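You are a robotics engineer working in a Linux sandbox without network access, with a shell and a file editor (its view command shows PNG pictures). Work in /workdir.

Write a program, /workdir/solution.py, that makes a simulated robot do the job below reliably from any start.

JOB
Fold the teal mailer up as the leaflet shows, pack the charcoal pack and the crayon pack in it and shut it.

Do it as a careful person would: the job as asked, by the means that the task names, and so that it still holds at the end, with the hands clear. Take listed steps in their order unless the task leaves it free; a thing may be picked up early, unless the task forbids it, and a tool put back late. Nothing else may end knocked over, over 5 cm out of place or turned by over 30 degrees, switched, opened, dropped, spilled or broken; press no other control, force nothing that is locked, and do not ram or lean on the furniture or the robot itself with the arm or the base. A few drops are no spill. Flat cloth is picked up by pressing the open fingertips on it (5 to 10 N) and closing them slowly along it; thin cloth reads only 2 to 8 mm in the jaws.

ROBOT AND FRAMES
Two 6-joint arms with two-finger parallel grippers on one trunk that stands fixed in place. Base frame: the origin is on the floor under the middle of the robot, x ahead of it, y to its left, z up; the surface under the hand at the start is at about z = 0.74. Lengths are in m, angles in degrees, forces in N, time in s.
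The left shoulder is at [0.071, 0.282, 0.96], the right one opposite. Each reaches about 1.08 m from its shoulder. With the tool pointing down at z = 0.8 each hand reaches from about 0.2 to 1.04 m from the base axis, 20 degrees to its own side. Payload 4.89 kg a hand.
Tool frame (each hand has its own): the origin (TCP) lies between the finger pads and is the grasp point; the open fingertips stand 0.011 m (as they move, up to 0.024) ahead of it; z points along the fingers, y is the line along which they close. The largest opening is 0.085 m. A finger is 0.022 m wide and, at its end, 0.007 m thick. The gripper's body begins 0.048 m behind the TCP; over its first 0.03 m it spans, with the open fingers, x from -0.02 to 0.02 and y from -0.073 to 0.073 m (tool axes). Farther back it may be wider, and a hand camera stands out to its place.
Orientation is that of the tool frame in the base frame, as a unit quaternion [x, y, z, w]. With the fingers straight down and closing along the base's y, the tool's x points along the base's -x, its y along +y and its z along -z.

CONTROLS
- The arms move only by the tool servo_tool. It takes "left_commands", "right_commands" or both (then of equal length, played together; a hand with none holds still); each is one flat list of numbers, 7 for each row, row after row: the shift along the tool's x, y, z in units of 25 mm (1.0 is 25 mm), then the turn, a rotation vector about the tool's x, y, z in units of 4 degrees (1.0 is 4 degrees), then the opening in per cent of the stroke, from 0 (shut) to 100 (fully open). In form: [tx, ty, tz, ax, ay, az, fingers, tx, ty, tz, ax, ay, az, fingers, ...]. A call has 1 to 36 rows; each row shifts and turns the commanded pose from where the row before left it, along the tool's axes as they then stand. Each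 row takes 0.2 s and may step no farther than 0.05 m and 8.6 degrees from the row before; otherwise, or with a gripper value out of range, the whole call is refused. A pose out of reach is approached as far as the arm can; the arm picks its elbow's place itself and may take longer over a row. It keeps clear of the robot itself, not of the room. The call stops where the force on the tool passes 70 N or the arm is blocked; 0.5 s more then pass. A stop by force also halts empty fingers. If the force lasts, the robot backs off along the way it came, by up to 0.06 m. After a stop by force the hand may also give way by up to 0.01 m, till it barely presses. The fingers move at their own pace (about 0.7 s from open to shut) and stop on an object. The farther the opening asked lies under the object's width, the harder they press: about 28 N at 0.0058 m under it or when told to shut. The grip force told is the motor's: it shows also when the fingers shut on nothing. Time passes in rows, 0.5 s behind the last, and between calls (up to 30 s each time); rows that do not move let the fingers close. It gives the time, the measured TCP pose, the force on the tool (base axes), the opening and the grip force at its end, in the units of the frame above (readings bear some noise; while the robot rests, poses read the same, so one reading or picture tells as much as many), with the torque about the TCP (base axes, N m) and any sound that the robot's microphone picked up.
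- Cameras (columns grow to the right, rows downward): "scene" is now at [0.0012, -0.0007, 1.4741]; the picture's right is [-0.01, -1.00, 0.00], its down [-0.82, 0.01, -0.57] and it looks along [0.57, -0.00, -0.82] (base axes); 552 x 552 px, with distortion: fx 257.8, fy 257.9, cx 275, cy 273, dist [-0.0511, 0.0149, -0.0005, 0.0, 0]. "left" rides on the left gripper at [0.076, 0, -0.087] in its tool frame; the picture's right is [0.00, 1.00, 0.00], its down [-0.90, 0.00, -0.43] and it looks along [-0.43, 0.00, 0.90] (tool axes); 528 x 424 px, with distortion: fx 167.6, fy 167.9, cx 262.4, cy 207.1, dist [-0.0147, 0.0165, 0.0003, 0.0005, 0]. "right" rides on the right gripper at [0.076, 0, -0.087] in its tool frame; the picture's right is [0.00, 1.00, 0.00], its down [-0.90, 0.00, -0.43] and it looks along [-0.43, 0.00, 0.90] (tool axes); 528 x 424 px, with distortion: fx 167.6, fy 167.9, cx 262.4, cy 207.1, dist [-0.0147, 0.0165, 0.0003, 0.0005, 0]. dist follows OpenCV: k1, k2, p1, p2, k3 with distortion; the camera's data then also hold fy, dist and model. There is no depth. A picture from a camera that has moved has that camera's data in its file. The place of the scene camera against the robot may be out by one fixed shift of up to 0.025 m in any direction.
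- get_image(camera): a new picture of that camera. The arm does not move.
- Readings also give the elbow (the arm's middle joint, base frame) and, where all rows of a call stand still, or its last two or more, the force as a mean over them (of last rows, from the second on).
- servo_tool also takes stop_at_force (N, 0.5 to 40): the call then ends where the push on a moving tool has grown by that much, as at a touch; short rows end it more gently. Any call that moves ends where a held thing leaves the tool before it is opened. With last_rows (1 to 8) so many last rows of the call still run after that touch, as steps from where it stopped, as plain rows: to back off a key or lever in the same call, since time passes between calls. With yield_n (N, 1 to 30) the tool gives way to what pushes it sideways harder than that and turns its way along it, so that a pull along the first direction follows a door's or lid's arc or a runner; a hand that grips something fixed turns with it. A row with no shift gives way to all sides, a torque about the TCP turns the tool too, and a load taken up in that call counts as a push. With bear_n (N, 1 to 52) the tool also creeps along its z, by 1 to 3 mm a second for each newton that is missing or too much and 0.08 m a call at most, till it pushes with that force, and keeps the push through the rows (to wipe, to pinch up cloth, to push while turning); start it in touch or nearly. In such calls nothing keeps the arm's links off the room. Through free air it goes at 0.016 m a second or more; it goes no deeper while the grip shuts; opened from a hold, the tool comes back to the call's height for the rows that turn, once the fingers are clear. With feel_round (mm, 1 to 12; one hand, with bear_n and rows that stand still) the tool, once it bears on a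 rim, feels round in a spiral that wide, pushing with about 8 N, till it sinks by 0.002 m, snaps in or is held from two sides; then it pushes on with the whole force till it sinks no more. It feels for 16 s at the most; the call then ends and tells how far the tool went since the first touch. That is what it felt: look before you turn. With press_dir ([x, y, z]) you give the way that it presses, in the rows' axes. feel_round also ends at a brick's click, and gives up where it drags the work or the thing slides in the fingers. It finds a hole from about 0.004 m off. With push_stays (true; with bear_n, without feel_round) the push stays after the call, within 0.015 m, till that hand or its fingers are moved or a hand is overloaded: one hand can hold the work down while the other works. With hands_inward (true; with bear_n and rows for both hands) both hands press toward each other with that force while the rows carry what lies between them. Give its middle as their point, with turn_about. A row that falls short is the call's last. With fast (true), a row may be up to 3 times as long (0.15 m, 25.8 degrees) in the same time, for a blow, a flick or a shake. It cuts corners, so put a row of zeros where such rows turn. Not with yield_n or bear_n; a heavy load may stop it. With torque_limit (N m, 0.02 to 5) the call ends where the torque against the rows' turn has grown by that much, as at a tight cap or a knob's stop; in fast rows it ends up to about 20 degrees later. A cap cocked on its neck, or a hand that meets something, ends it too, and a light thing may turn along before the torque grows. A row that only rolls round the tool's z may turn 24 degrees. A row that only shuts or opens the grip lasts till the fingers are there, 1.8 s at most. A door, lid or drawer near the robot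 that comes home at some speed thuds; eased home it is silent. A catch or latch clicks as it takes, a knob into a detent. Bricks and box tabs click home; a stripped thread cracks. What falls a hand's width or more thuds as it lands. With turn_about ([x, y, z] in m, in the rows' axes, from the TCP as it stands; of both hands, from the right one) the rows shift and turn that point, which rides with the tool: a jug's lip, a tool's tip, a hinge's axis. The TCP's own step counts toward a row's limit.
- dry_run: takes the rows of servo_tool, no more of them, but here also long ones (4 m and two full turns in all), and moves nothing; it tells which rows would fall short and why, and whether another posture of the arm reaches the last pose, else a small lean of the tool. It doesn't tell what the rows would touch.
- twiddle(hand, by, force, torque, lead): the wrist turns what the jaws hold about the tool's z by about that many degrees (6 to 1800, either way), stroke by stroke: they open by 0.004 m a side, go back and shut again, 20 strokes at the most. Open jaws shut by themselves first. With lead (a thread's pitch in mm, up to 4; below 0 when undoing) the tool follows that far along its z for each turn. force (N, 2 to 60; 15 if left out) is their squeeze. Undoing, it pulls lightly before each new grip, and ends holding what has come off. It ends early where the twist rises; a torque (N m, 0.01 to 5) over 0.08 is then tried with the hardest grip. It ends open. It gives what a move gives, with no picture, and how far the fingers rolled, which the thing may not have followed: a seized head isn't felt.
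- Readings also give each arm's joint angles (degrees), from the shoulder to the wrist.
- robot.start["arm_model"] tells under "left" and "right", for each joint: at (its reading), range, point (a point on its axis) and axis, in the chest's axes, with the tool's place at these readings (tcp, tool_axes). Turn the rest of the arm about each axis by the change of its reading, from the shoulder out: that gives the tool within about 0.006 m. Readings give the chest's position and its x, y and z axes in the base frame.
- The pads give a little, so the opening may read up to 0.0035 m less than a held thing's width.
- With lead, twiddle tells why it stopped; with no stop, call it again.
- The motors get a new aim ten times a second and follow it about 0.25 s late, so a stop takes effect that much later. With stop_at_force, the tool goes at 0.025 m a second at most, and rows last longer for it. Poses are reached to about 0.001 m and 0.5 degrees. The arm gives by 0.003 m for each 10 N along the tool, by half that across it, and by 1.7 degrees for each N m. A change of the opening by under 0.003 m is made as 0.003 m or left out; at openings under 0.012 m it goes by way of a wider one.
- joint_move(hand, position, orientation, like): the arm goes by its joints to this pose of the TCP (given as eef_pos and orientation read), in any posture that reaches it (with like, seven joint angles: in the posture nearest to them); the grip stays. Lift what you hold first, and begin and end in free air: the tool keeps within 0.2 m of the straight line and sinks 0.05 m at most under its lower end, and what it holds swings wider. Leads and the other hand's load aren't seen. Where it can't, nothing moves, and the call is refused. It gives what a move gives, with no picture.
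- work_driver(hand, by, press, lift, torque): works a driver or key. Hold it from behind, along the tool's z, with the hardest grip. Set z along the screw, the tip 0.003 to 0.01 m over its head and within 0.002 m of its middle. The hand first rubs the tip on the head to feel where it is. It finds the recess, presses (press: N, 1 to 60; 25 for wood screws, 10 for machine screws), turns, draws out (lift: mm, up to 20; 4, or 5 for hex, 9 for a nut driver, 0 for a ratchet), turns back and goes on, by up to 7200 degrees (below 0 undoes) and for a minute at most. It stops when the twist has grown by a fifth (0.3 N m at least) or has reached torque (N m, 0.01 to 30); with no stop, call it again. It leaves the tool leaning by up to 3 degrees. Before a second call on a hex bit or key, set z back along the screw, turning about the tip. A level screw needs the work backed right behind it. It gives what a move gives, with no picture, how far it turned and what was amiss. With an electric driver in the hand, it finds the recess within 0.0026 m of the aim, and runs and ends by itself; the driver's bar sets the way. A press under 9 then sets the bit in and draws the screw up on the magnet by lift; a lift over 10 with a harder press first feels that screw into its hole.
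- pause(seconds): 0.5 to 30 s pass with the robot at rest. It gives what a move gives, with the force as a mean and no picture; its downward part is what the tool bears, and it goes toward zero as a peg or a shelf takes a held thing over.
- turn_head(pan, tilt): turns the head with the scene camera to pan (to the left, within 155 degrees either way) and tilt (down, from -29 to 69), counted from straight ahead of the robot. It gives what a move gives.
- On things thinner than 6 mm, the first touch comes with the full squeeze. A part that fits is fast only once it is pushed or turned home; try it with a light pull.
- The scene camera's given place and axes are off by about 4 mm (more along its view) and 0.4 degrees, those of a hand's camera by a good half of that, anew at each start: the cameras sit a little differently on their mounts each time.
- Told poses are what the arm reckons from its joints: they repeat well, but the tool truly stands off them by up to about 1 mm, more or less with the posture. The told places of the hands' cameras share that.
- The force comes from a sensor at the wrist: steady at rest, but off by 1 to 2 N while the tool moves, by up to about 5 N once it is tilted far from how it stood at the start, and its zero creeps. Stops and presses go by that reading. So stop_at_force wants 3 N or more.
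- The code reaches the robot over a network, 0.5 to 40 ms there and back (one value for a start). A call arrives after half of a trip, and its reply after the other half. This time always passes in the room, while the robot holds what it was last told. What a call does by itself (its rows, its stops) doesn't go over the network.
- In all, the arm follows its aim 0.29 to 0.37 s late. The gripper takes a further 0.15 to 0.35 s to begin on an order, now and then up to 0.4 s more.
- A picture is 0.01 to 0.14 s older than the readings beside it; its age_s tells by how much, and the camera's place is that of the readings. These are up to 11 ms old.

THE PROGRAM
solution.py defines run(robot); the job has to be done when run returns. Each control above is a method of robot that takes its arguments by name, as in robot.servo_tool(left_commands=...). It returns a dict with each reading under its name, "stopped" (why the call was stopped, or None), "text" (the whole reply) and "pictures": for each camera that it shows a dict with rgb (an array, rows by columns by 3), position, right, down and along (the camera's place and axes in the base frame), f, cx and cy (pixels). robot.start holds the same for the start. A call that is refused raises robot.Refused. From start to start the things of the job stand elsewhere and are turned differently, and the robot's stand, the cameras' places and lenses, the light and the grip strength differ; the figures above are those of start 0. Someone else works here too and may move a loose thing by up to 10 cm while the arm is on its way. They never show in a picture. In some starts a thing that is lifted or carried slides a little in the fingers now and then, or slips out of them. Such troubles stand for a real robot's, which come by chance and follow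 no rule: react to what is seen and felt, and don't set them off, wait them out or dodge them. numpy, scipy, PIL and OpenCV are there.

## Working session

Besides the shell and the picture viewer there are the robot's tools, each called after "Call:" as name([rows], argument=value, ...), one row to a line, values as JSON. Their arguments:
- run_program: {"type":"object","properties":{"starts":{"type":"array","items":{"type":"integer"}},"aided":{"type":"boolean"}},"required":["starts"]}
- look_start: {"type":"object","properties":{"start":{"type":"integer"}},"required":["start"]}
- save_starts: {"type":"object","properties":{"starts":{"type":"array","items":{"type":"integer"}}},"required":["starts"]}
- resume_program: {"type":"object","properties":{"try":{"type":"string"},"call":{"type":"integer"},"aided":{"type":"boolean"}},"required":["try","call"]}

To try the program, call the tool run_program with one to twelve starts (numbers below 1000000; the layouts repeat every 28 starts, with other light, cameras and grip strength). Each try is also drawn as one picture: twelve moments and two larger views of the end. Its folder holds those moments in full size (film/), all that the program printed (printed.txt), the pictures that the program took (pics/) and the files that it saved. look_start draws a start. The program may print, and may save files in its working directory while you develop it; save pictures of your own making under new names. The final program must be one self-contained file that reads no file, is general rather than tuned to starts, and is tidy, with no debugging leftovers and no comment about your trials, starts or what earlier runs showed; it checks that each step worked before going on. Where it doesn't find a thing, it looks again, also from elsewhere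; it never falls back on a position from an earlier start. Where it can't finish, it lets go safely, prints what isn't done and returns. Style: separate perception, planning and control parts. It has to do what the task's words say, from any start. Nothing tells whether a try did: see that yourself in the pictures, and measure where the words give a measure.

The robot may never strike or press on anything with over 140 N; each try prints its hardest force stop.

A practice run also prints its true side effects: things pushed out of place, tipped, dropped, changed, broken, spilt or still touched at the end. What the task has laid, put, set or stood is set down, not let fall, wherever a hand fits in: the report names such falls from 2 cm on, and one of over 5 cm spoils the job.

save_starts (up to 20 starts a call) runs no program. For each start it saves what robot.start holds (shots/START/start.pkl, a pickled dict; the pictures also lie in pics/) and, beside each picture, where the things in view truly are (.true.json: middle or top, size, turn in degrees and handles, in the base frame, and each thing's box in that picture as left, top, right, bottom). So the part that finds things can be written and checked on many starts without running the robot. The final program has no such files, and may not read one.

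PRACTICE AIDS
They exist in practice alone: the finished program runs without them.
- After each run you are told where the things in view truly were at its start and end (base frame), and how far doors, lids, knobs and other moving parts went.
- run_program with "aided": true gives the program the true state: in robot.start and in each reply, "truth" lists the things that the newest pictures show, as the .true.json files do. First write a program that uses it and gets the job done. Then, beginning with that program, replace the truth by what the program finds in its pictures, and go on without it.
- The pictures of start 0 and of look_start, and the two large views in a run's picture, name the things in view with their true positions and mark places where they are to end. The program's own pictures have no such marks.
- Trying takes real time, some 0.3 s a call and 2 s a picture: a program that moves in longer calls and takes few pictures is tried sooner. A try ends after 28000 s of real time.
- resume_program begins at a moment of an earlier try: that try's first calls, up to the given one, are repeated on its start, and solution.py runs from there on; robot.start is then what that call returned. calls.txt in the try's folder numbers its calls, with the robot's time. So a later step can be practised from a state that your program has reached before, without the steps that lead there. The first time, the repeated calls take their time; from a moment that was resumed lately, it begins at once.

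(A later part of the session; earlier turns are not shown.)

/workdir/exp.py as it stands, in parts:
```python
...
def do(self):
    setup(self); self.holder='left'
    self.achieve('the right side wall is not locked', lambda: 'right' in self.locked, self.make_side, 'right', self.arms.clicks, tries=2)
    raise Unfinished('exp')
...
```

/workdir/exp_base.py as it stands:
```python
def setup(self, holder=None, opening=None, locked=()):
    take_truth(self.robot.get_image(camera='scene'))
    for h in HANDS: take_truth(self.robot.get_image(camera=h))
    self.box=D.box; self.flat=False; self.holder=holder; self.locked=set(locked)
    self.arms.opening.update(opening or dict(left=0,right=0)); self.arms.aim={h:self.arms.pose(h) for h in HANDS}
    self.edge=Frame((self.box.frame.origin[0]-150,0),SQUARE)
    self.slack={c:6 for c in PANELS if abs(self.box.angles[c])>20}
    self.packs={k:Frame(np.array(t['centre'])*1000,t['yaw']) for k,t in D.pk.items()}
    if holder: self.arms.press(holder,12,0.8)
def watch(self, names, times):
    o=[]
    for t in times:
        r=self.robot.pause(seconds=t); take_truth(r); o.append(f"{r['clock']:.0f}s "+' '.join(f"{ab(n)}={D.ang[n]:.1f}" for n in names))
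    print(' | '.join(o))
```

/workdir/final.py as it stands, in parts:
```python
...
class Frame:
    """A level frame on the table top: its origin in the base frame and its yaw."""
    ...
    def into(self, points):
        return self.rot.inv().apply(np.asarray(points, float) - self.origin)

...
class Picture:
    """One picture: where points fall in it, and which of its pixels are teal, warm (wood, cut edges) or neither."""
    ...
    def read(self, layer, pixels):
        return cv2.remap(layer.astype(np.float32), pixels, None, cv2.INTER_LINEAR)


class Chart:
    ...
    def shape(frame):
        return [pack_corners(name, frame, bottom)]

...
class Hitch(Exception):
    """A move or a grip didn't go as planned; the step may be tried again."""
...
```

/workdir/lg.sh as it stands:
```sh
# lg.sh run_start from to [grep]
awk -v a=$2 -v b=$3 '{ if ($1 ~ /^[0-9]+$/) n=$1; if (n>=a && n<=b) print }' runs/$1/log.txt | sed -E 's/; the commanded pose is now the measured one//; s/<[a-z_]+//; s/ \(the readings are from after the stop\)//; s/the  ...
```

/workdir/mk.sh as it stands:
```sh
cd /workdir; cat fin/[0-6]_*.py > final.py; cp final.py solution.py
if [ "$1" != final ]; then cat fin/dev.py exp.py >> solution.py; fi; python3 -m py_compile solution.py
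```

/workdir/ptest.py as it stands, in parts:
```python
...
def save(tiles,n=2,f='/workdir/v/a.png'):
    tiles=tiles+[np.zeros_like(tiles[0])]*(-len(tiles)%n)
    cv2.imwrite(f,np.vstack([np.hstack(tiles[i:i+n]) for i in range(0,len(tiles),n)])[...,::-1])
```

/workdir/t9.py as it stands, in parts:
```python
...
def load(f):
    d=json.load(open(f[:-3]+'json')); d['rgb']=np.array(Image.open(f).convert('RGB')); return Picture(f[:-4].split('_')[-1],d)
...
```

```bash
cd /workdir && ./lg.sh 066_start1010 0 100
```

```text
1 straighten_back_wall:3 R[62 130 174]F3w0 BW=79 FW=90 LBE=85 LFE=85 RBE=87 RFE=85 ROW=41 |[-0.4 -0. -0.1] 
 BW=78.8 FW=89.8 L=0.8 RBE=86.7 ROW=41.4 RWT=-99.0 RIW=-99.0 [0. -1.1 4.3] [-23.5 -53.5 33.5]
2 straighten_back_wall:4 R[63 105 181]F3w0 BW=85 |[-0.1 0. 0.] 
 BW=85.1 FW=89.8 L=1.2 RBE=86.8 ROW=41.4 RWT=-99.0 RIW=-99.0 [0.7 0.3 3.8] [-23.8 -53.4 33.4]
3 straighten_back_wall:4 R[63 129 174]F2w0 |[-0.1 0. 0.] 
 BW=83.9 FW=89.8 L=1.1 RBE=86.8 ROW=41.4 RWT=-99.0 RIW=-99.0 [0.9 -0.8 3.8] [-23.8 -53.4 33.4]
4 straighten_back_wall:5 R[212 131 234]F3w0 BW=83 |[0. 0. 0.] 
 BW=82.9 FW=89.8 L=1.1 RBE=86.8 ROW=41.3 RWT=1.3 RIW=-99.0 [0.5 -0.2 3.] [-23.8 -53.4 33.4]
5 look:3 R[170 57 219]F1w0 |[-0.4 -0. -0.1] 
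 BW=82.0 FW=89.8 L=1.0 RBE=86.8 ROW=41.2 RWT=1.3 RIW=-99.0 [0.6 -0.2 3.6] [-23.5 -53.5 33.4]
 SEE 6 right [164 30] err[1.2 2.3 0.1] ROW+5
7 roll_side:12 R[198 -10 71]F2w0 BW=81 RIW=24 |[-0.8 -2.3 0.] 
 BW=80.8 FW=89.8 L=0.9 RBE=86.7 ROW=41.2 RWT=1.3 RIW=24.3 [0.8 -0.4 3.4] [-23.9 -53.4 33.4]
8 roll_side:13 R[112 -10 116]F2w0 RFE=88 RIW=31 ROW=74 RWT=4 |[-1.2 -2.3 -0.1] 
 BW=80.2 FW=89.8 L=0.9 RBE=86.7 ROW=73.9 RWT=3.8 RIW=30.7 [0.6 0.9 3.8] [-23.5 -53.5 33.4]
9 roll_side:14 R[91 -0 12]F2w30 RBE=90 RIW=124 ROW=90 RWT=35 |[-0.8 -2.3 0.] stopped in row 36 (right hand): the held thing left the tool 
 BW=80.1 FW=89.8 L=0.7 RBE=89.7 ROW=90.2 RWT=34.7 RIW=124.2 [-0.5 -0.3 4.5] [-23.8 -53.5 33.3]
10 roll_side:14 R[98 -0 14]F2w12 RIW=122 RWT=54 |[-0.6 -2.3 0.] 
 BW=80.3 FW=89.8 L=0.7 RBE=90.0 ROW=90.4 RWT=54.5 RIW=122.0 [0.2 0.8 2.4] [-23.9 -53.5 33.9]
11 make_side:11 R[99 24 25]F5w15 RWT=52 |[-0.2 -1.5 -0.3] 
 BW=80.3 FW=89.4 L=0.7 RBE=89.9 ROW=90.4 RWT=52.1 RIW=122.3 [2. -2.5 0.8] [-23.6 -54.5 33.5]
12 make_side:16 R[100 24 25]F15w9 RWT=58 |[-0.8 -1.5 -0.2] 
 BW=80.4 FW=89.5 L=0.7 RBE=89.9 ROW=90.4 RWT=57.9 RIW=121.5 [2.2 -1.9 0.2] [-23.3 -54.5 33.4]
13 make_side:20 R[100 24 24]F49w9 RIW=118 RWT=62 |[-0.8 -2.1 0.2] 
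 BW=80.6 FW=89.5 L=0.7 RBE=89.9 ROW=90.3 RWT=61.7 RIW=118.0 [3.5 -2.5 -0.7] [-23.7 -54. 33.6]
14 make_side:21 R[99 24 17]F5w18 RIW=114 |[-1.2 -0.3 0.6] 
 BW=81.0 FW=89.1 L=0.6 RBE=89.6 ROW=90.0 RWT=61.2 RIW=114.2 [4.2 -2.2 -0.1] [-23.6 -54.3 33.5]
15 make_side:16 R[100 24 20]F8w9 RIW=120 |[-0.8 -1.5 -0.2] 
 BW=81.0 FW=89.5 L=0.6 RBE=89.9 ROW=90.4 RWT=59.9 RIW=119.7 [2.6 -0.5 0.5] [-23.5 -54.2 33.4]
16 make_side:20 R[100 25 19]F51w9 RIW=117 |[-0.8 -2.3 0.] 
 BW=81.1 FW=89.5 L=0.6 RBE=89.8 ROW=90.3 RWT=63.1 RIW=116.7 [4.2 -1.1 -0.5] [-23.6 -53.6 33.7]
17 make_side:21 R[100 25 18]F4w18 RIW=113 |[-0.8 -1.3 0.1] 
 BW=81.4 FW=89.5 L=0.6 RBE=89.5 ROW=89.9 RWT=62.4 RIW=113.4 [2. -1.2 0.1] [-23.4 -54.3 33.4]
18 make_side:24 R[100 -10 94]F2w30 RBE=87 RIW=70 ROW=51 RWT=35 |[-0.6 -2.3 0.] 
 BW=81.0 FW=89.7 L=0.0 RBE=86.8 ROW=51.3 RWT=34.6 RIW=70.1 [0.5 0.5 0.4] [-23.8 -53.6 33.4]
19 withdraw:2 R[170 56 218]F1w0 |[-0.8 -2.1 -0.2] 
 BW=80.5 FW=89.7 L=0.0 RBE=86.8 ROW=51.0 RWT=34.6 RIW=70.1 [0. 0. 0.7] [-23.7 -53.9 33.5]
20 look:3 R[170 56 218]F1w0 |[-0.6 -2.1 -0.2] 
 BW=80.4 FW=89.6 L=0.0 RBE=86.8 ROW=51.0 RWT=34.6 RIW=70.1 [0.8 0.3 0.3] [-23.6 -53.8 33.4]
 SEE 21 right [148 4] ROW=53 RWT=24 RIW=88 err[1.6 2.3 0.2] RIW+17 BAD
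22 straighten_back_wall:3 R[62 129 174]F3w0 |[-1.8 -2.2 -0.2] 
 BW=79.7 FW=89.7 L=0.0 RBE=86.8 ROW=50.9 RWT=34.6 RIW=70.0 [0.6 0.3 0.9] [-23.6 -53.9 33.4]
23 straighten_back_wall:4 R[62 106 181]F3w0 BW=86 |[-1.6 -2.3 -0.3] 
 BW=85.8 FW=89.7 L=1.3 RBE=86.8 ROW=50.9 RWT=34.6 RIW=70.1 [0.9 0.1 0.5] [-23.4 -53.8 33.4]
24 straighten_back_wall:4 R[62 129 174]F3w0 RFE=86 |[-1.6 -2.3 -0.3] 
 BW=85.5 FW=89.7 L=1.3 RBE=86.8 ROW=50.9 RWT=34.6 RIW=70.1 [0.7 -0.2 0.9] [-23.4 -53.8 33.5]
25 straighten_back_wall:5 R[213 130 234]F3w0 |[-1.6 -2.2 -0.2] 
 BW=84.4 FW=89.6 L=1.2 RBE=86.8 ROW=50.5 RWT=34.6 RIW=70.1 [0.4 -0.1 0.8] [-23.4 -53.9 33.4]
26 look:3 R[170 56 219]F0w0 BW=83 |[-1.6 -2.4 0.] 
 BW=82.9 FW=89.7 L=1.1 RBE=86.8 ROW=50.5 RWT=34.6 RIW=70.0 [0.9 0.4 0.9] [-23.7 -53.7 33.5]
 SEE 27 right [145 2] err[1.6 2.5 -0.] RFE+4 RIW+17 BAD
28 roll_side:12 R[109 -1 49]F1w85 |[-1.6 -2.3 -0.2] 
 BW=82.0 FW=89.7 L=1.0 RBE=86.8 ROW=50.5 RWT=34.6 RIW=70.0 [0.4 0.4 0.9] [-23.6 -53.9 33.5]
29 roll_side:13 R[69 -0 72]F2w85 RFE=89 ROW=86 |[-1.8 -2.5 0.] 
 BW=81.9 FW=89.7 L=1.0 RBE=88.6 ROW=85.8 RWT=34.6 RIW=69.9 [0.5 0.8 0.6] [-23.8 -53.7 33.5]
30 roll_side:14 R[99 -0 12]F2w14 RBE=90 RIW=124 ROW=90 RWT=51 |[0.8 -2.5 -0.5] tilt2 stopped in row 22 (right hand): the held thing left the tool 
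 BW=84.5 FW=91.3 L=0.3 RBE=90.0 ROW=90.4 RWT=50.7 RIW=123.7 [1. -0.6 0.7] [-24.2 -53.8 35.1]
31 roll_side:14 R[99 -1 13]F1w14 |[1. -2.5 -0.5] tilt2 
 BW=84.5 FW=91.3 L=0.3 RBE=89.9 ROW=90.4 RWT=52.2 RIW=122.7 [0.1 0.8 1.9] [-24.4 -53.8 35.6]
32 make_side:11 R[100 24 24]F4w17 |[1.2 -2.5 -0.6] tilt1 
 BW=84.5 FW=89.4 L=0.2 RBE=89.9 ROW=90.4 RWT=48.7 RIW=124.0 [2. -2.2 0.1] [-24.2 -53.7 35.]
33 make_side:16 R[100 24 20]F8w9 RIW=122 RWT=58 |[-0.4 -2.5 -0.5] 
 BW=84.6 FW=89.5 L=0.2 RBE=89.9 ROW=90.4 RWT=58.0 RIW=121.5 [1.2 0. -4.4] [-23.6 -54. 33.6]
34 make_side:20 R[100 24 20]F51w9 RIW=118 RWT=61 |[-0.6 -2.7 -0.2] 
 BW=84.6 FW=89.5 L=0.2 RBE=89.9 ROW=90.3 RWT=61.4 RIW=118.3 [2.3 -0.4 -5.1] [-23.5 -54. 34.]
35 make_side:21 R[100 24 18]F3w18 RIW=110 RWT=66 |[-0.7 -1.5 0.1] tilt1 
 BW=84.6 FW=88.6 L=0.2 RBE=89.5 ROW=89.8 RWT=65.8 RIW=109.7 [2. 0.1 -1.3] [-24. -54.1 34.9]
36 make_side:16 R[100 24 18]F12w9 RIW=116 |[-0.9 -1.5 0.1] 
 BW=84.5 FW=88.5 L=0.2 RBE=89.7 ROW=90.2 RWT=64.1 RIW=115.7 [3.2 -0.9 -2.7] [-23.7 -54.4 34.1]
37 make_side:20 R[100 24 17]F51w9 RIW=111 RWT=69 |[-0.9 -1.5 0.1] 
 BW=84.5 FW=88.9 L=0.2 RBE=89.5 ROW=90.0 RWT=69.1 RIW=111.0 [4.2 -1.1 -4.8] [-23.5 -54.4 34.1]
38 make_side:21 R[100 24 17]F3w18 BW=87 RIW=91 RWT=88 |[0.2 -2.3 -0.2] tilt1 click, click 
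 BW=87.4 FW=89.0 L=0.2 RBE=89.5 ROW=89.5 RWT=88.2 RIW=91.1 [1.4 0. 0.] [-23.9 -53.9 34.9]
39 make_side:24 R[100 -10 94]F3w30 |[0.4 -2.5 -0.4] tilt1 
 BW=87.7 FW=89.0 L=0.2 RBE=89.5 ROW=89.5 RWT=88.2 RIW=91.1 [1.1 0.4 -0.1] [-24. -53.8 34.9]
40 withdraw:2 R[170 56 219]F1w0 |[-0. -2.3 -0.3] tilt1 
 BW=87.7 FW=89.1 L=0.2 RBE=89.5 ROW=89.5 RWT=88.2 RIW=91.1 [0.9 0.3 -0.5] [-23.8 -53.9 34.9]
41 look:3 R[170 56 219]F1w0 |[0.4 -2.5 -0.4] tilt1 
 BW=87.7 FW=89.1 L=0.2 RBE=89.5 ROW=89.5 RWT=88.2 RIW=91.1 [0.8 0.2 -0.2] [-24. -53.8 34.9]
 SEE 42 right [119 5] err[-0.7 3.3 0.3] LBE+5
mounts {'scene': array([0., 0., 0., 0., 0., 0.]), 'left': array([0., 0., 0., 0., 0., 0.]), 'right': array([0., 0., 0., 0., 0., 0.])}
angles {'FW': 89, 'LFE': 85, 'BW': 88, 'LBE': 84, 'RFE': 90, 'LOW': 1, 'RW': -1, 'L': 0, 'RBE': 90, 'LWT': 1, 'LW': 0, 'ROW': 90, 'T': 2, 'RWT': 88, 'RIW': 91}
```

```bash
cd /workdir && sed -i "s/setup(self); self.holder='left'/setup(self,'left')/" exp.py && bash mk.sh
```

```text
(no output)
```

Call:
resume_program(try="063_start1010", call=153, aided=true)

```text
start 1010: the program ran to its end; ended at 393 s after 25 calls; force stops 0; side effects: home box front is still touched; picture: runs/067_start1010/film.png
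truly, at the start (base frame, m): teal mailer middle [0.624, 0.071, 0.741], turned -57.0 degrees; charcoal pack middle [0.79, 0.397, 0.748], turned 35.0 degrees; teal mailer inside top [0.627, 0.074, 0.743], turned -57.0 degrees; crayon pack middle [0.74, -0.225, 0.748], turned 50.0 degrees; teal mailer right front ear middle [0.62, -0.078, 0.741], turned to -0.0 degrees (shut 90.0, open 0.0); teal mailer front wall middle [0.552, 0.025, 0.741], turned to 0.0 degrees (shut 90.0, open 0.0); teal mailer right outer wall middle [0.697, -0.042, 0.741], turned to -0.0 degrees (shut 90.0, open 0.0); teal mailer right wall top middle [0.716, -0.071, 0.741], turned to 0.0 degrees (shut 90.0, open 0.0); teal mailer left lid wing middle [0.704, 0.26, 0.741], turned to 0.0 degrees (shut 90.0, open 0.0); teal mailer right inner wall middle [0.734, -0.1, 0.741], turned to 0.0 degrees (shut 90.0, open 0.0); teal mailer left back ear middle [0.627, 0.221, 0.741], turned to 0.0 degrees (shut 90.0, open 0.0); teal mailer left inner wall middle [0.513, 0.243, 0.741], turned to 0.0 degrees (shut 90.0, open 0.0); teal mailer left wall top middle [0.532, 0.214, 0.741], turned to 0.0 degrees (shut 90.0, open 0.0); teal mailer left outer wall middle [0.551, 0.185, 0.741], turned to -0.0 degrees (shut 90.0, open 0.0); teal mailer right back ear middle [0.762, 0.013, 0.741], turned to 0.0 degrees (shut 90.0, open 0.0); teal mailer left front ear middle [0.486, 0.13, 0.741], turned to -0.0 degrees (shut 90.0, open 0.0)
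truly, at the end (base frame, m): teal mailer middle [0.609, -0.006, 0.741], turned -91.0 degrees; charcoal pack middle [0.79, 0.397, 0.748], turned 35.0 degrees; teal mailer inside top [0.613, -0.006, 0.743], turned -91.0 degrees; crayon pack middle [0.799, -0.31, 0.748], turned 0.0 degrees; teal mailer front wall middle [0.555, -0.005, 0.773], turned to 89.6 degrees (shut 90.0, open 0.0); teal mailer left front ear middle [0.58, 0.097, 0.772], turned to 84.8 degrees (shut 90.0, open 0.0); teal mailer back wall middle [0.666, -0.006, 0.773], turned to 84.9 degrees (shut 90.0, open 0.0); teal mailer left back ear middle [0.643, 0.096, 0.774], turned to 84.6 degrees (shut 90.0, open 0.0); teal mailer left outer wall middle [0.611, 0.129, 0.742], turned to 0.5 degrees (shut 90.0, open 0.0); teal mailer right front ear middle [0.578, -0.107, 0.772], turned to 85.8 degrees (shut 90.0, open 0.0); teal mailer lid middle [0.673, -0.006, 0.857], turned to 1.2 degrees (shut 90.0, open 0.0); teal mailer right lid wing middle [0.671, -0.122, 0.857], turned to 0.0 degrees (shut 90.0, open 0.0); teal mailer right back ear middle [0.641, -0.107, 0.774], turned to 86.8 degrees (shut 90.0, open 0.0); teal mailer left lid wing middle [0.674, 0.109, 0.857], turned to 0.0 degrees (shut 90.0, open 0.0); teal mailer left wall top middle [0.611, 0.164, 0.742], turned to 0.8 degrees (shut 90.0, open 0.0); teal mailer right outer wall middle [0.608, -0.13, 0.765], turned to 47.7 degrees (shut 90.0, open 0.0)
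truly, parts that move: teal mailer right front ear turns from 90 (shut) to 0 (open) degrees: -0 at the start, -0 to 89.2 on the way, 85.8 at the end; teal mailer front wall turns from 90 (shut) to 0 (open) degrees: 0 at the start, 0 to 90 on the way, 89.6 at the end; teal mailer right outer wall turns from 90 (shut) to 0 (open) degrees: -0 at the start, -0 to 86.8 on the way, 47.7 at the end; teal mailer right wall top turns from 90 (shut) to 0 (open) degrees: 0 at the start, -7.7 to 3.4 on the way, 1.5 at the end; teal mailer left lid wing turns from 90 (shut) to 0 (open) degrees: 0 at the start, 0 to 0 on the way, 0 at the end; teal mailer right inner wall turns from 90 (shut) to 0 (open) degrees: 0 at the start, 0 to 127.2 on the way, 71.9 at the end; teal mailer left back ear turns from 90 (shut) to 0 (open) degrees: 0 at the start, 0 to 84.6 on the way, 84.6 at the end; teal mailer left inner wall turns from 90 (shut) to 0 (open) degrees: 0 at the start, 0 to 0 on the way, 0 at the end
Backing off: the right side wall is not locked yet (the inner wall does not come down).
Backing off: the right side wall is not locked yet (the inner wall does not come down).
Stopped: the right side wall is not locked. Not done: folding the mailer, packing the charcoal pack, packing the crayon pack, shutting the mailer.
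```

```bash
cd /workdir && ./lg.sh 067_start1010 0 100 | grep -vE "SEE" | paste - - | sed -E 's/\|\[[^]]*\]//; s/stopped in row.*tool//' | awk '{ $1=$1; print }' | cut -c1-200
```

```text
1 setup:8 L[-24 -53 33]F12w3 BW=80 FW=90 LBE=85 LFE=85 RBE=87 RFE=85 ROW=42 BW=79.9 FW=89.9 L=0.8 RBE=86.7 ROW=41.5 RWT=-99.0 RIW=-99.0 [-1.4 1.3 11.6] [-23.8 -53.3 33.5]
2 straighten_back_wall:3 R[63 131 174]F2w0 BW=79.9 FW=90.0 L=0.8 RBE=86.7 ROW=41.5 RWT=-99.0 RIW=-99.0 [-1.5 1.6 12.9] [-23.3 -53.3 33.4]
3 straighten_back_wall:4 R[62 106 181]F3w0 BW=87 BW=86.6 FW=89.9 L=1.4 RBE=86.8 ROW=41.5 RWT=-99.0 RIW=-99.0 [-1.2 0. 12.4] [-23.9 -54.3 33.4]
4 straighten_back_wall:4 R[62 131 175]F3w0 BW=86.5 FW=89.9 L=1.4 RBE=86.8 ROW=41.5 RWT=-99.0 RIW=-99.0 [-1.5 0.7 13.1] [-23.9 -54.3 33.4]
5 straighten_back_wall:5 R[212 131 234]F3w0 BW=86.4 FW=89.9 L=1.4 RBE=86.8 ROW=41.4 RWT=-99.0 RIW=-99.0 [-0.7 0.9 11.5] [-23.7 -54.2 33.4]
6 look:3 R[170 57 219]F1w0 BW=86.4 FW=89.9 L=1.4 RBE=86.8 ROW=41.4 RWT=-99.0 RIW=-99.0 [-1. 0.5 12.] [-23.7 -54.1 33.3]
8 roll_side:12 R[199 -10 70]F1w0 RIW=24 BW=86.2 FW=89.9 L=1.4 RBE=86.8 ROW=41.4 RWT=1.3 RIW=24.3 [-1.5 1.2 12.7] [-23.6 -54.1 33.3]
9 roll_side:13 R[112 -10 116]F2w0 RFE=88 RIW=29 ROW=75 RWT=3 BW=86.1 FW=90.0 L=1.4 RBE=87.3 ROW=74.7 RWT=3.4 RIW=29.4 [-1.3 1.9 12.] [-23.6 -53.9 33.3]
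10 roll_side:14 R[85 0 21]F26w53 RIW=127 ROW=84 RWT=-1 BW=86.1 FW=89.9 L=1.4 RBE=88.7 ROW=84.2 RWT=-0.8 RIW=127.2 [3.3 -6. 11.1] [-23.6 -53.5 33.]
11 roll_side:14 R[90 -0 19]F28w53 BW=86.1 FW=89.7 L=1.4 RBE=88.7 ROW=84.5 RWT=0.5 RIW=126.8 [4.6 -18.7 10.4] [-23.6 -54. 33.1]
12 back_off:5 R[90 -1 110]F1w66 RFE=86 RIW=72 ROW=48 RWT=2 BW=85.2 FW=89.5 L=1.2 RBE=86.8 ROW=48.3 RWT=1.5 RIW=71.8 [0.9 -1.4 11.6] [-23.9 -54.3 33.]
13 withdraw:2 R[170 57 218]F1w0 BW=85.2 FW=89.5 L=1.2 RBE=86.8 ROW=47.7 RWT=1.5 RIW=71.8 [0.7 -2.3 11.7] [-23.8 -54.1 32.9]
14 look:3 R[170 57 218]F1w0 BW=85.2 FW=89.5 L=1.2 RBE=86.8 ROW=47.7 RWT=1.5 RIW=71.8 [0.6 -2.4 11.6] [-23.8 -54.1 32.9]
16 roll_side:12 R[112 -0 46]F2w85 BW=85.2 FW=89.5 L=1.2 RBE=86.8 ROW=47.6 RWT=1.5 RIW=71.8 [0.8 -2.4 11.3] [-23.6 -54.2 32.9]
17 roll_side:13 R[68 -0 72]F3w85 RBE=89 RFE=89 ROW=87 BW=85.1 FW=89.6 L=1.2 RBE=89.0 ROW=86.8 RWT=1.5 RIW=71.7 [0.4 -1.9 13.2] [-23.5 -54.3 32.9]
18 roll_side:14 R[100 0 17]F8w63 RBE=87 RIW=111 ROW=69 RWT=-8 BW=85.0 FW=89.6 L=1.2 RBE=86.8 ROW=69.4 RWT=-7.7 RIW=111.4 [0.9 0.3 11.8] [-23.7 -53.6 32.8]
19 back_off:5 R[100 0 110]F1w76 RFE=86 RIW=72 ROW=48 RWT=2 BW=84.9 FW=89.7 L=1.2 RBE=86.8 ROW=48.2 RWT=1.5 RIW=71.9 [0.6 0.9 11.9] [-23.7 -53.6 32.8]
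20 withdraw:2 R[170 57 218]F1w0 BW=84.9 FW=89.6 L=1.2 RBE=86.8 ROW=47.7 RWT=1.5 RIW=71.9 [0.4 -0.1 12.1] [-23.7 -53.6 32.8]
21 look:3 R[170 57 218]F2w0 BW=84.9 FW=89.6 L=1.2 RBE=86.8 ROW=47.7 RWT=1.5 RIW=71.9 [0.4 1. 12.9] [-23.7 -53.6 32.7]
mounts {'scene': array([0., 0., 0., 0., 0., 0.]), 'left': array([0., 0., 0., 0., 0., 0.]), 'right': array([0., 0., 0., 0., 0., 0.])} angles {'FW': 90, 'LFE': 85, 'BW': 85, 'LBE': 85, 'RFE': 86, 'LOW':
```

```bash
cd /workdir
cat > t10.py <<'EOF'
import pickle
from PIL import Image
exec(open('/workdir/final.py').read())
np.set_printoptions(precision=1,suppress=True,linewidth=200)
S=pickle.load(open('runs/062_start1008/shots.pkl','rb'))
ims=[]
for s in S:
    if s['cam']=='scene' or not s['truth']: continue
    t=s['truth']; f=Frame(t[0],t[1]); p=Picture(s['cam'],s['pic'],s['mount'])
    print(s['n'],s['cam'],f.into(p.eye),t[2].get('lid'))
    ims.append(np.array(s['pic']['rgb'])[::1,::1])
ims=ims[-16:]
h,w=ims[0].shape[:2]
M=np.zeros((4*h,4*w,3),np.uint8)
for k,i in enumerate(ims): M[k//4*h:(k//4+1)*h,k%4*w:(k%4+1)*w]=i
Image.fromarray(M).resize((3*w,3*h)).save('check_lid.png')
EOF
python3 t10.py
```

```text
2 right [169.5 -22.  329.7] -36.2
19 right [298.5 -16.5 201.9] 72.4
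21 right [279.  -37.2 172.1] 72.4
23 right [249.2 -16.6 232.3] 72.4
25 right [169.5 -17.1 332.3] 72.4
38 right [299.7 -15.2 200.3] 82.1
40 right [279.1 -35.4 170.3] 82.1
42 right [249.9 -15.5 230. ] 82.1
44 right [169.4 -17.1 329.8] 82.1
57 right [299.8 -17.1 201.3] 87.8
59 right [280.2 -36.6 171.2] 87.8
61 right [249.1 -16.7 231.1] 87.8
63 right [169.3 -17.5 330.8] 87.8
76 right [299.8 -16.4 200.9] 91.3
78 right [279.9 -36.3 171.1] 91.3
80 right [250.5 -16.6 230.8] 91.3
82 right [169.9 -18.8 330.2] 91.3
```

View /workdir/check_lid.png

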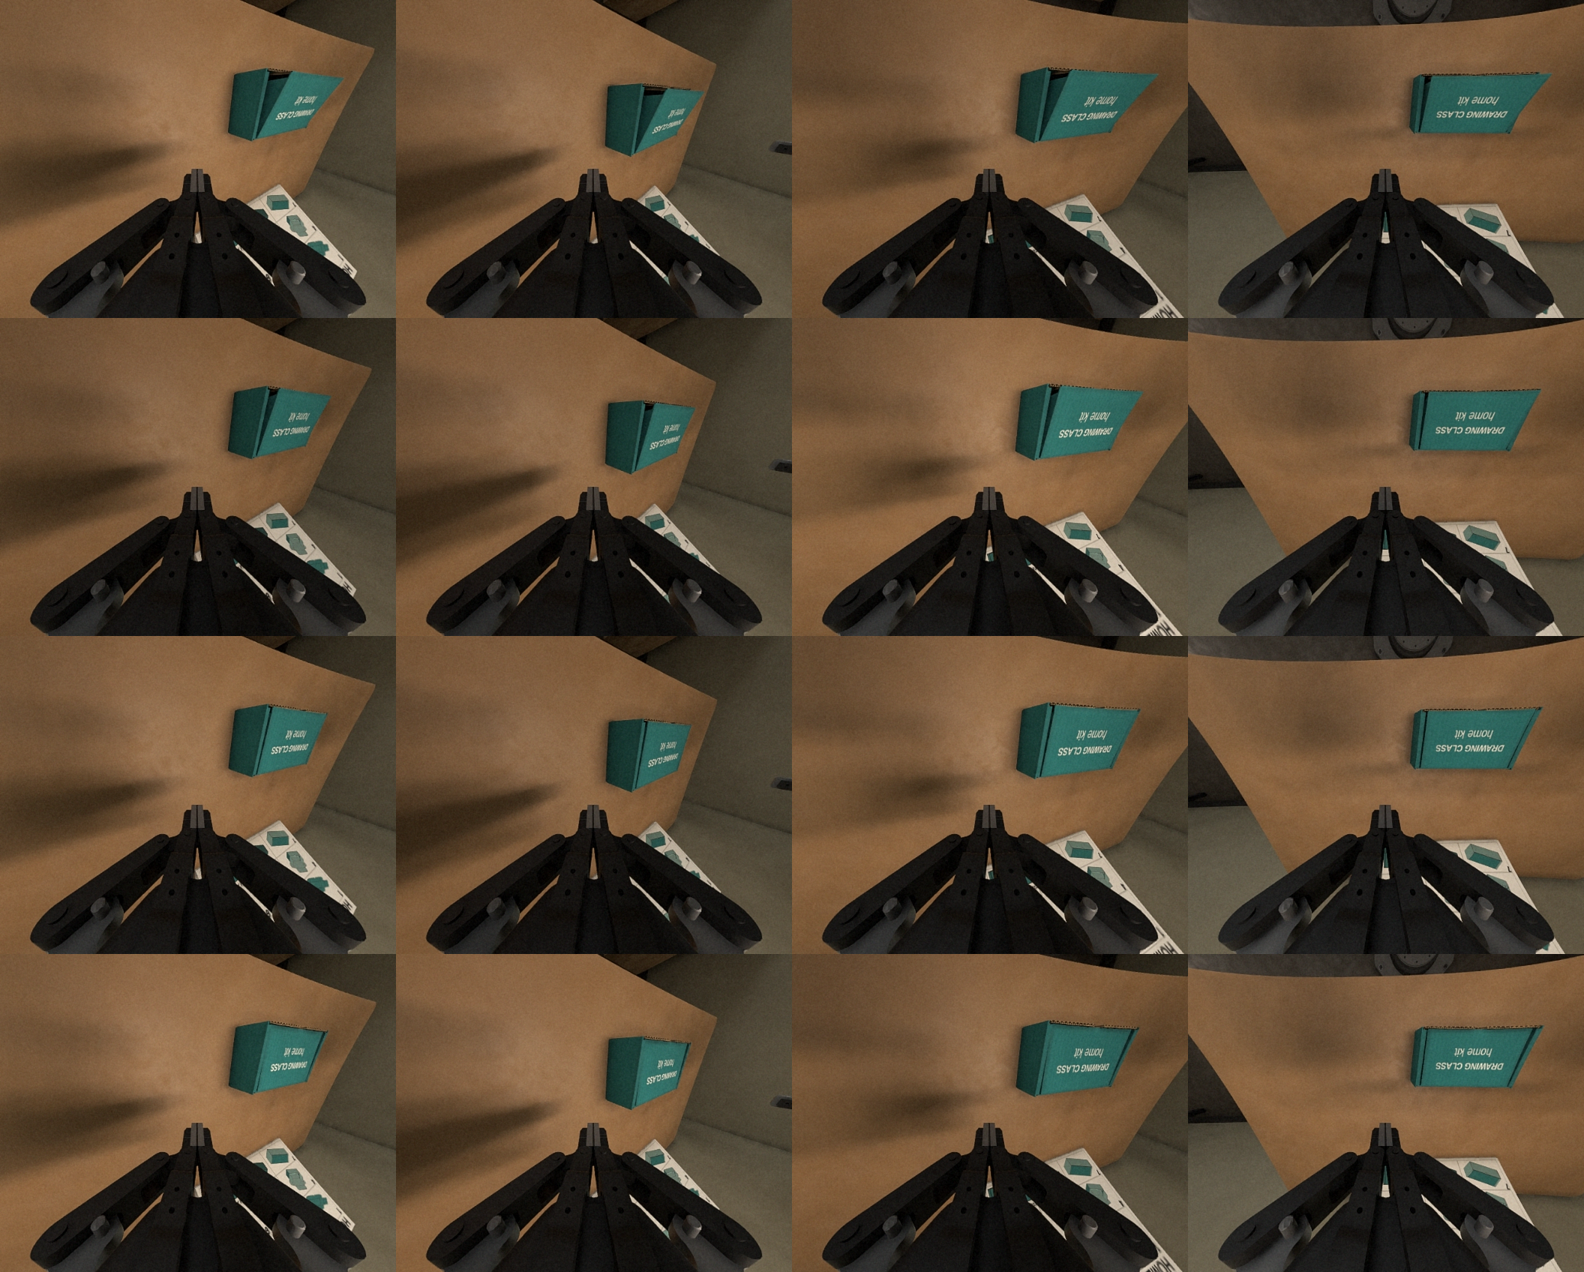

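```bash
cd /workdir && grep -n "turn_head" runs/063_start1015/calls.txt; grep -nE "hover_over|pick_up|pack:|PACK|let_go" runs/063_start1015/log.txt | sed -E 's/ +/ /g' | cut -c1-170 | head -40
```

```text
1:1 1.1 s turn_head
7: PACK 2 ch scene [ 1.7 1.5 -1. ]
8: PACK 2 cr scene [-4.3 3.9 -1. ]
9:6 10s hover_over:5<pick_up R[254 107 110]F0w85 |[-2.4 -1.1 -0.3] 
10: PACK 7 cr right [-2.8 1.6 -1. ]
11:8 11s pick_up:4<set_aside R[252 105 30]F1w76 |[-2.4 -1.1 -0.3] 
12:9 13s pick_up:5<set_aside R[252 105 7]F1w76 |[-2.4 -1.1 -0.3] 
13:10 15s pick_up:6<set_aside R[253 105 6]F0w52 |[-2.4 -1.1 -0.3] 
14:11 16s pick_up:7<set_aside R[252 105 22]F1w52 |[-2.4 -1.1 -0.3] cr[ 649. -224. 765.]t0 
18: PACK 15 cr right [-3. 1.1 -1. ]
108:102 212s let_go:2<free_the_hands R[ 26 -64 109]F1w36 FW=80 |[ 1.5 -1.5 -0.1] 
109:103 215s withdraw:2<let_go R[170 56 219]F1w0 |[ 1.7 -1.6 0.1] 
154:148 326s let_go:2<free_the_hands L[-24 -60 107]F1w36 |[ 0.8 -0.9 -0.3] 
155:149 329s withdraw:2<let_go L[-170 56 218]F0w0 |[ 0.7 -0.8 -0.4] 
187:181 406s let_go:2<free_the_hands R[ 24 -61 107]F0w36 |[ 0.4 -1.4 -0.1] 
188:182 409s withdraw:2<let_go R[171 55 216]F1w0 |[ 0.3 -1.1 -0.2] 
214:208 477s let_go:2<free_the_hands L[-23 -59 110]F0w36 |[ 1.4 -0.3 -0.2] 
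215:209 480s withdraw:2<let_go L[-169 56 219]F1w0 |[ 1. -0.3 -0.2] 
218:212 484s hover_over:5<pick_up L[-232 206 111]F0w85 |[ 0.8 -0.5 0.2] 
219: PACK 213 ch left [-2.4 2. -1. ]
220:214 486s pick_up:4<pack L[-235 206 31]F0w76 |[ 0.9 -0.2 -0.2] ch[726. 297. 748.]t0 
221:215 488s pick_up:5<pack L[-235 206 8]F1w76 |[ 0.9 -0.2 -0.2] 
222:216 491s pick_up:6<pack L[-235 206 7]F1w46 |[ 0.9 -0.2 -0.2] ch[729. 299. 749.]t0 
223:217 492s pick_up:7<pack L[-235 206 22]F1w46 |[ 0.9 -0.2 -0.2] ch[729. 299. 764.]t0 
226:220 497s pack:8 L[-215 -50 97]F1w46 |[ 1.4 -0.4 -0.2] ch[491. 276. 838.]t1 
227:221 499s pack:9 L[ 0 -1 86]F0w46 |[ 1.7 -0.5 -0.2] ch[548. 63. 827.]t1 
228:222 502s pack:10 L[-0 -1 26]F1w45 |[-0.1 2.6 -2. ] ch[554. 59. 793.]t28 
229:223 504s pack:16 L[ 0 -1 20]F1w45 |[-0.1 2.6 -2. ] ch[554. 58. 790.]t30 
230:224 506s pack:17 L[-0 -1 31]F1w49 |[-0.1 2.6 -2. ] ch[554. 57. 786.]t33 
231:225 509s pack:18 L[ -1 -51 130]F1w20 |[-0.2 2.6 -2.4] 
235: PACK 228 ch left [-4. 5.9 -6.2]
236:229 515s hover_over:5<pick_up R[290 135 109]F1w85 |[ 0.5 -0.8 0.2] 
237: PACK 230 cr right [-2. -1. 1.]
238:231 516s pick_up:4<pack R[288 134 29]F1w76 |[ 0.5 -0.8 0.2] 
239:232 518s pick_up:5<pack R[288 134 6]F2w76 |[ 0.5 -0.8 0.2] 
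240:233 520s pick_up:6<pack R[288 134 6]F1w52 |[ 0.5 -0.8 0.2] 
241:234 522s pick_up:7<pack R[288 133 21]F1w52 |[ 0.5 -0.8 0.2] cr[ 692. -283. 764.]t0 
244:237 525s pack:8 R[287 136 30]F1w45 |[ 0.6 -0.5 0.3] cr[ 694. -283. 748.]t0 stopped in row 11 (right hand): the held thing left the tool; the commanded pose is now the
245:238 528s pack:8 R[215 -50 97]F1w45 |[ 0.6 -0.5 0.3] 
250: PACK 242 cr right None
251:243 538s hover_over:5<pick_up R[290 134 110]F1w85 |[ 1.3 0.1 -0.1] 
```

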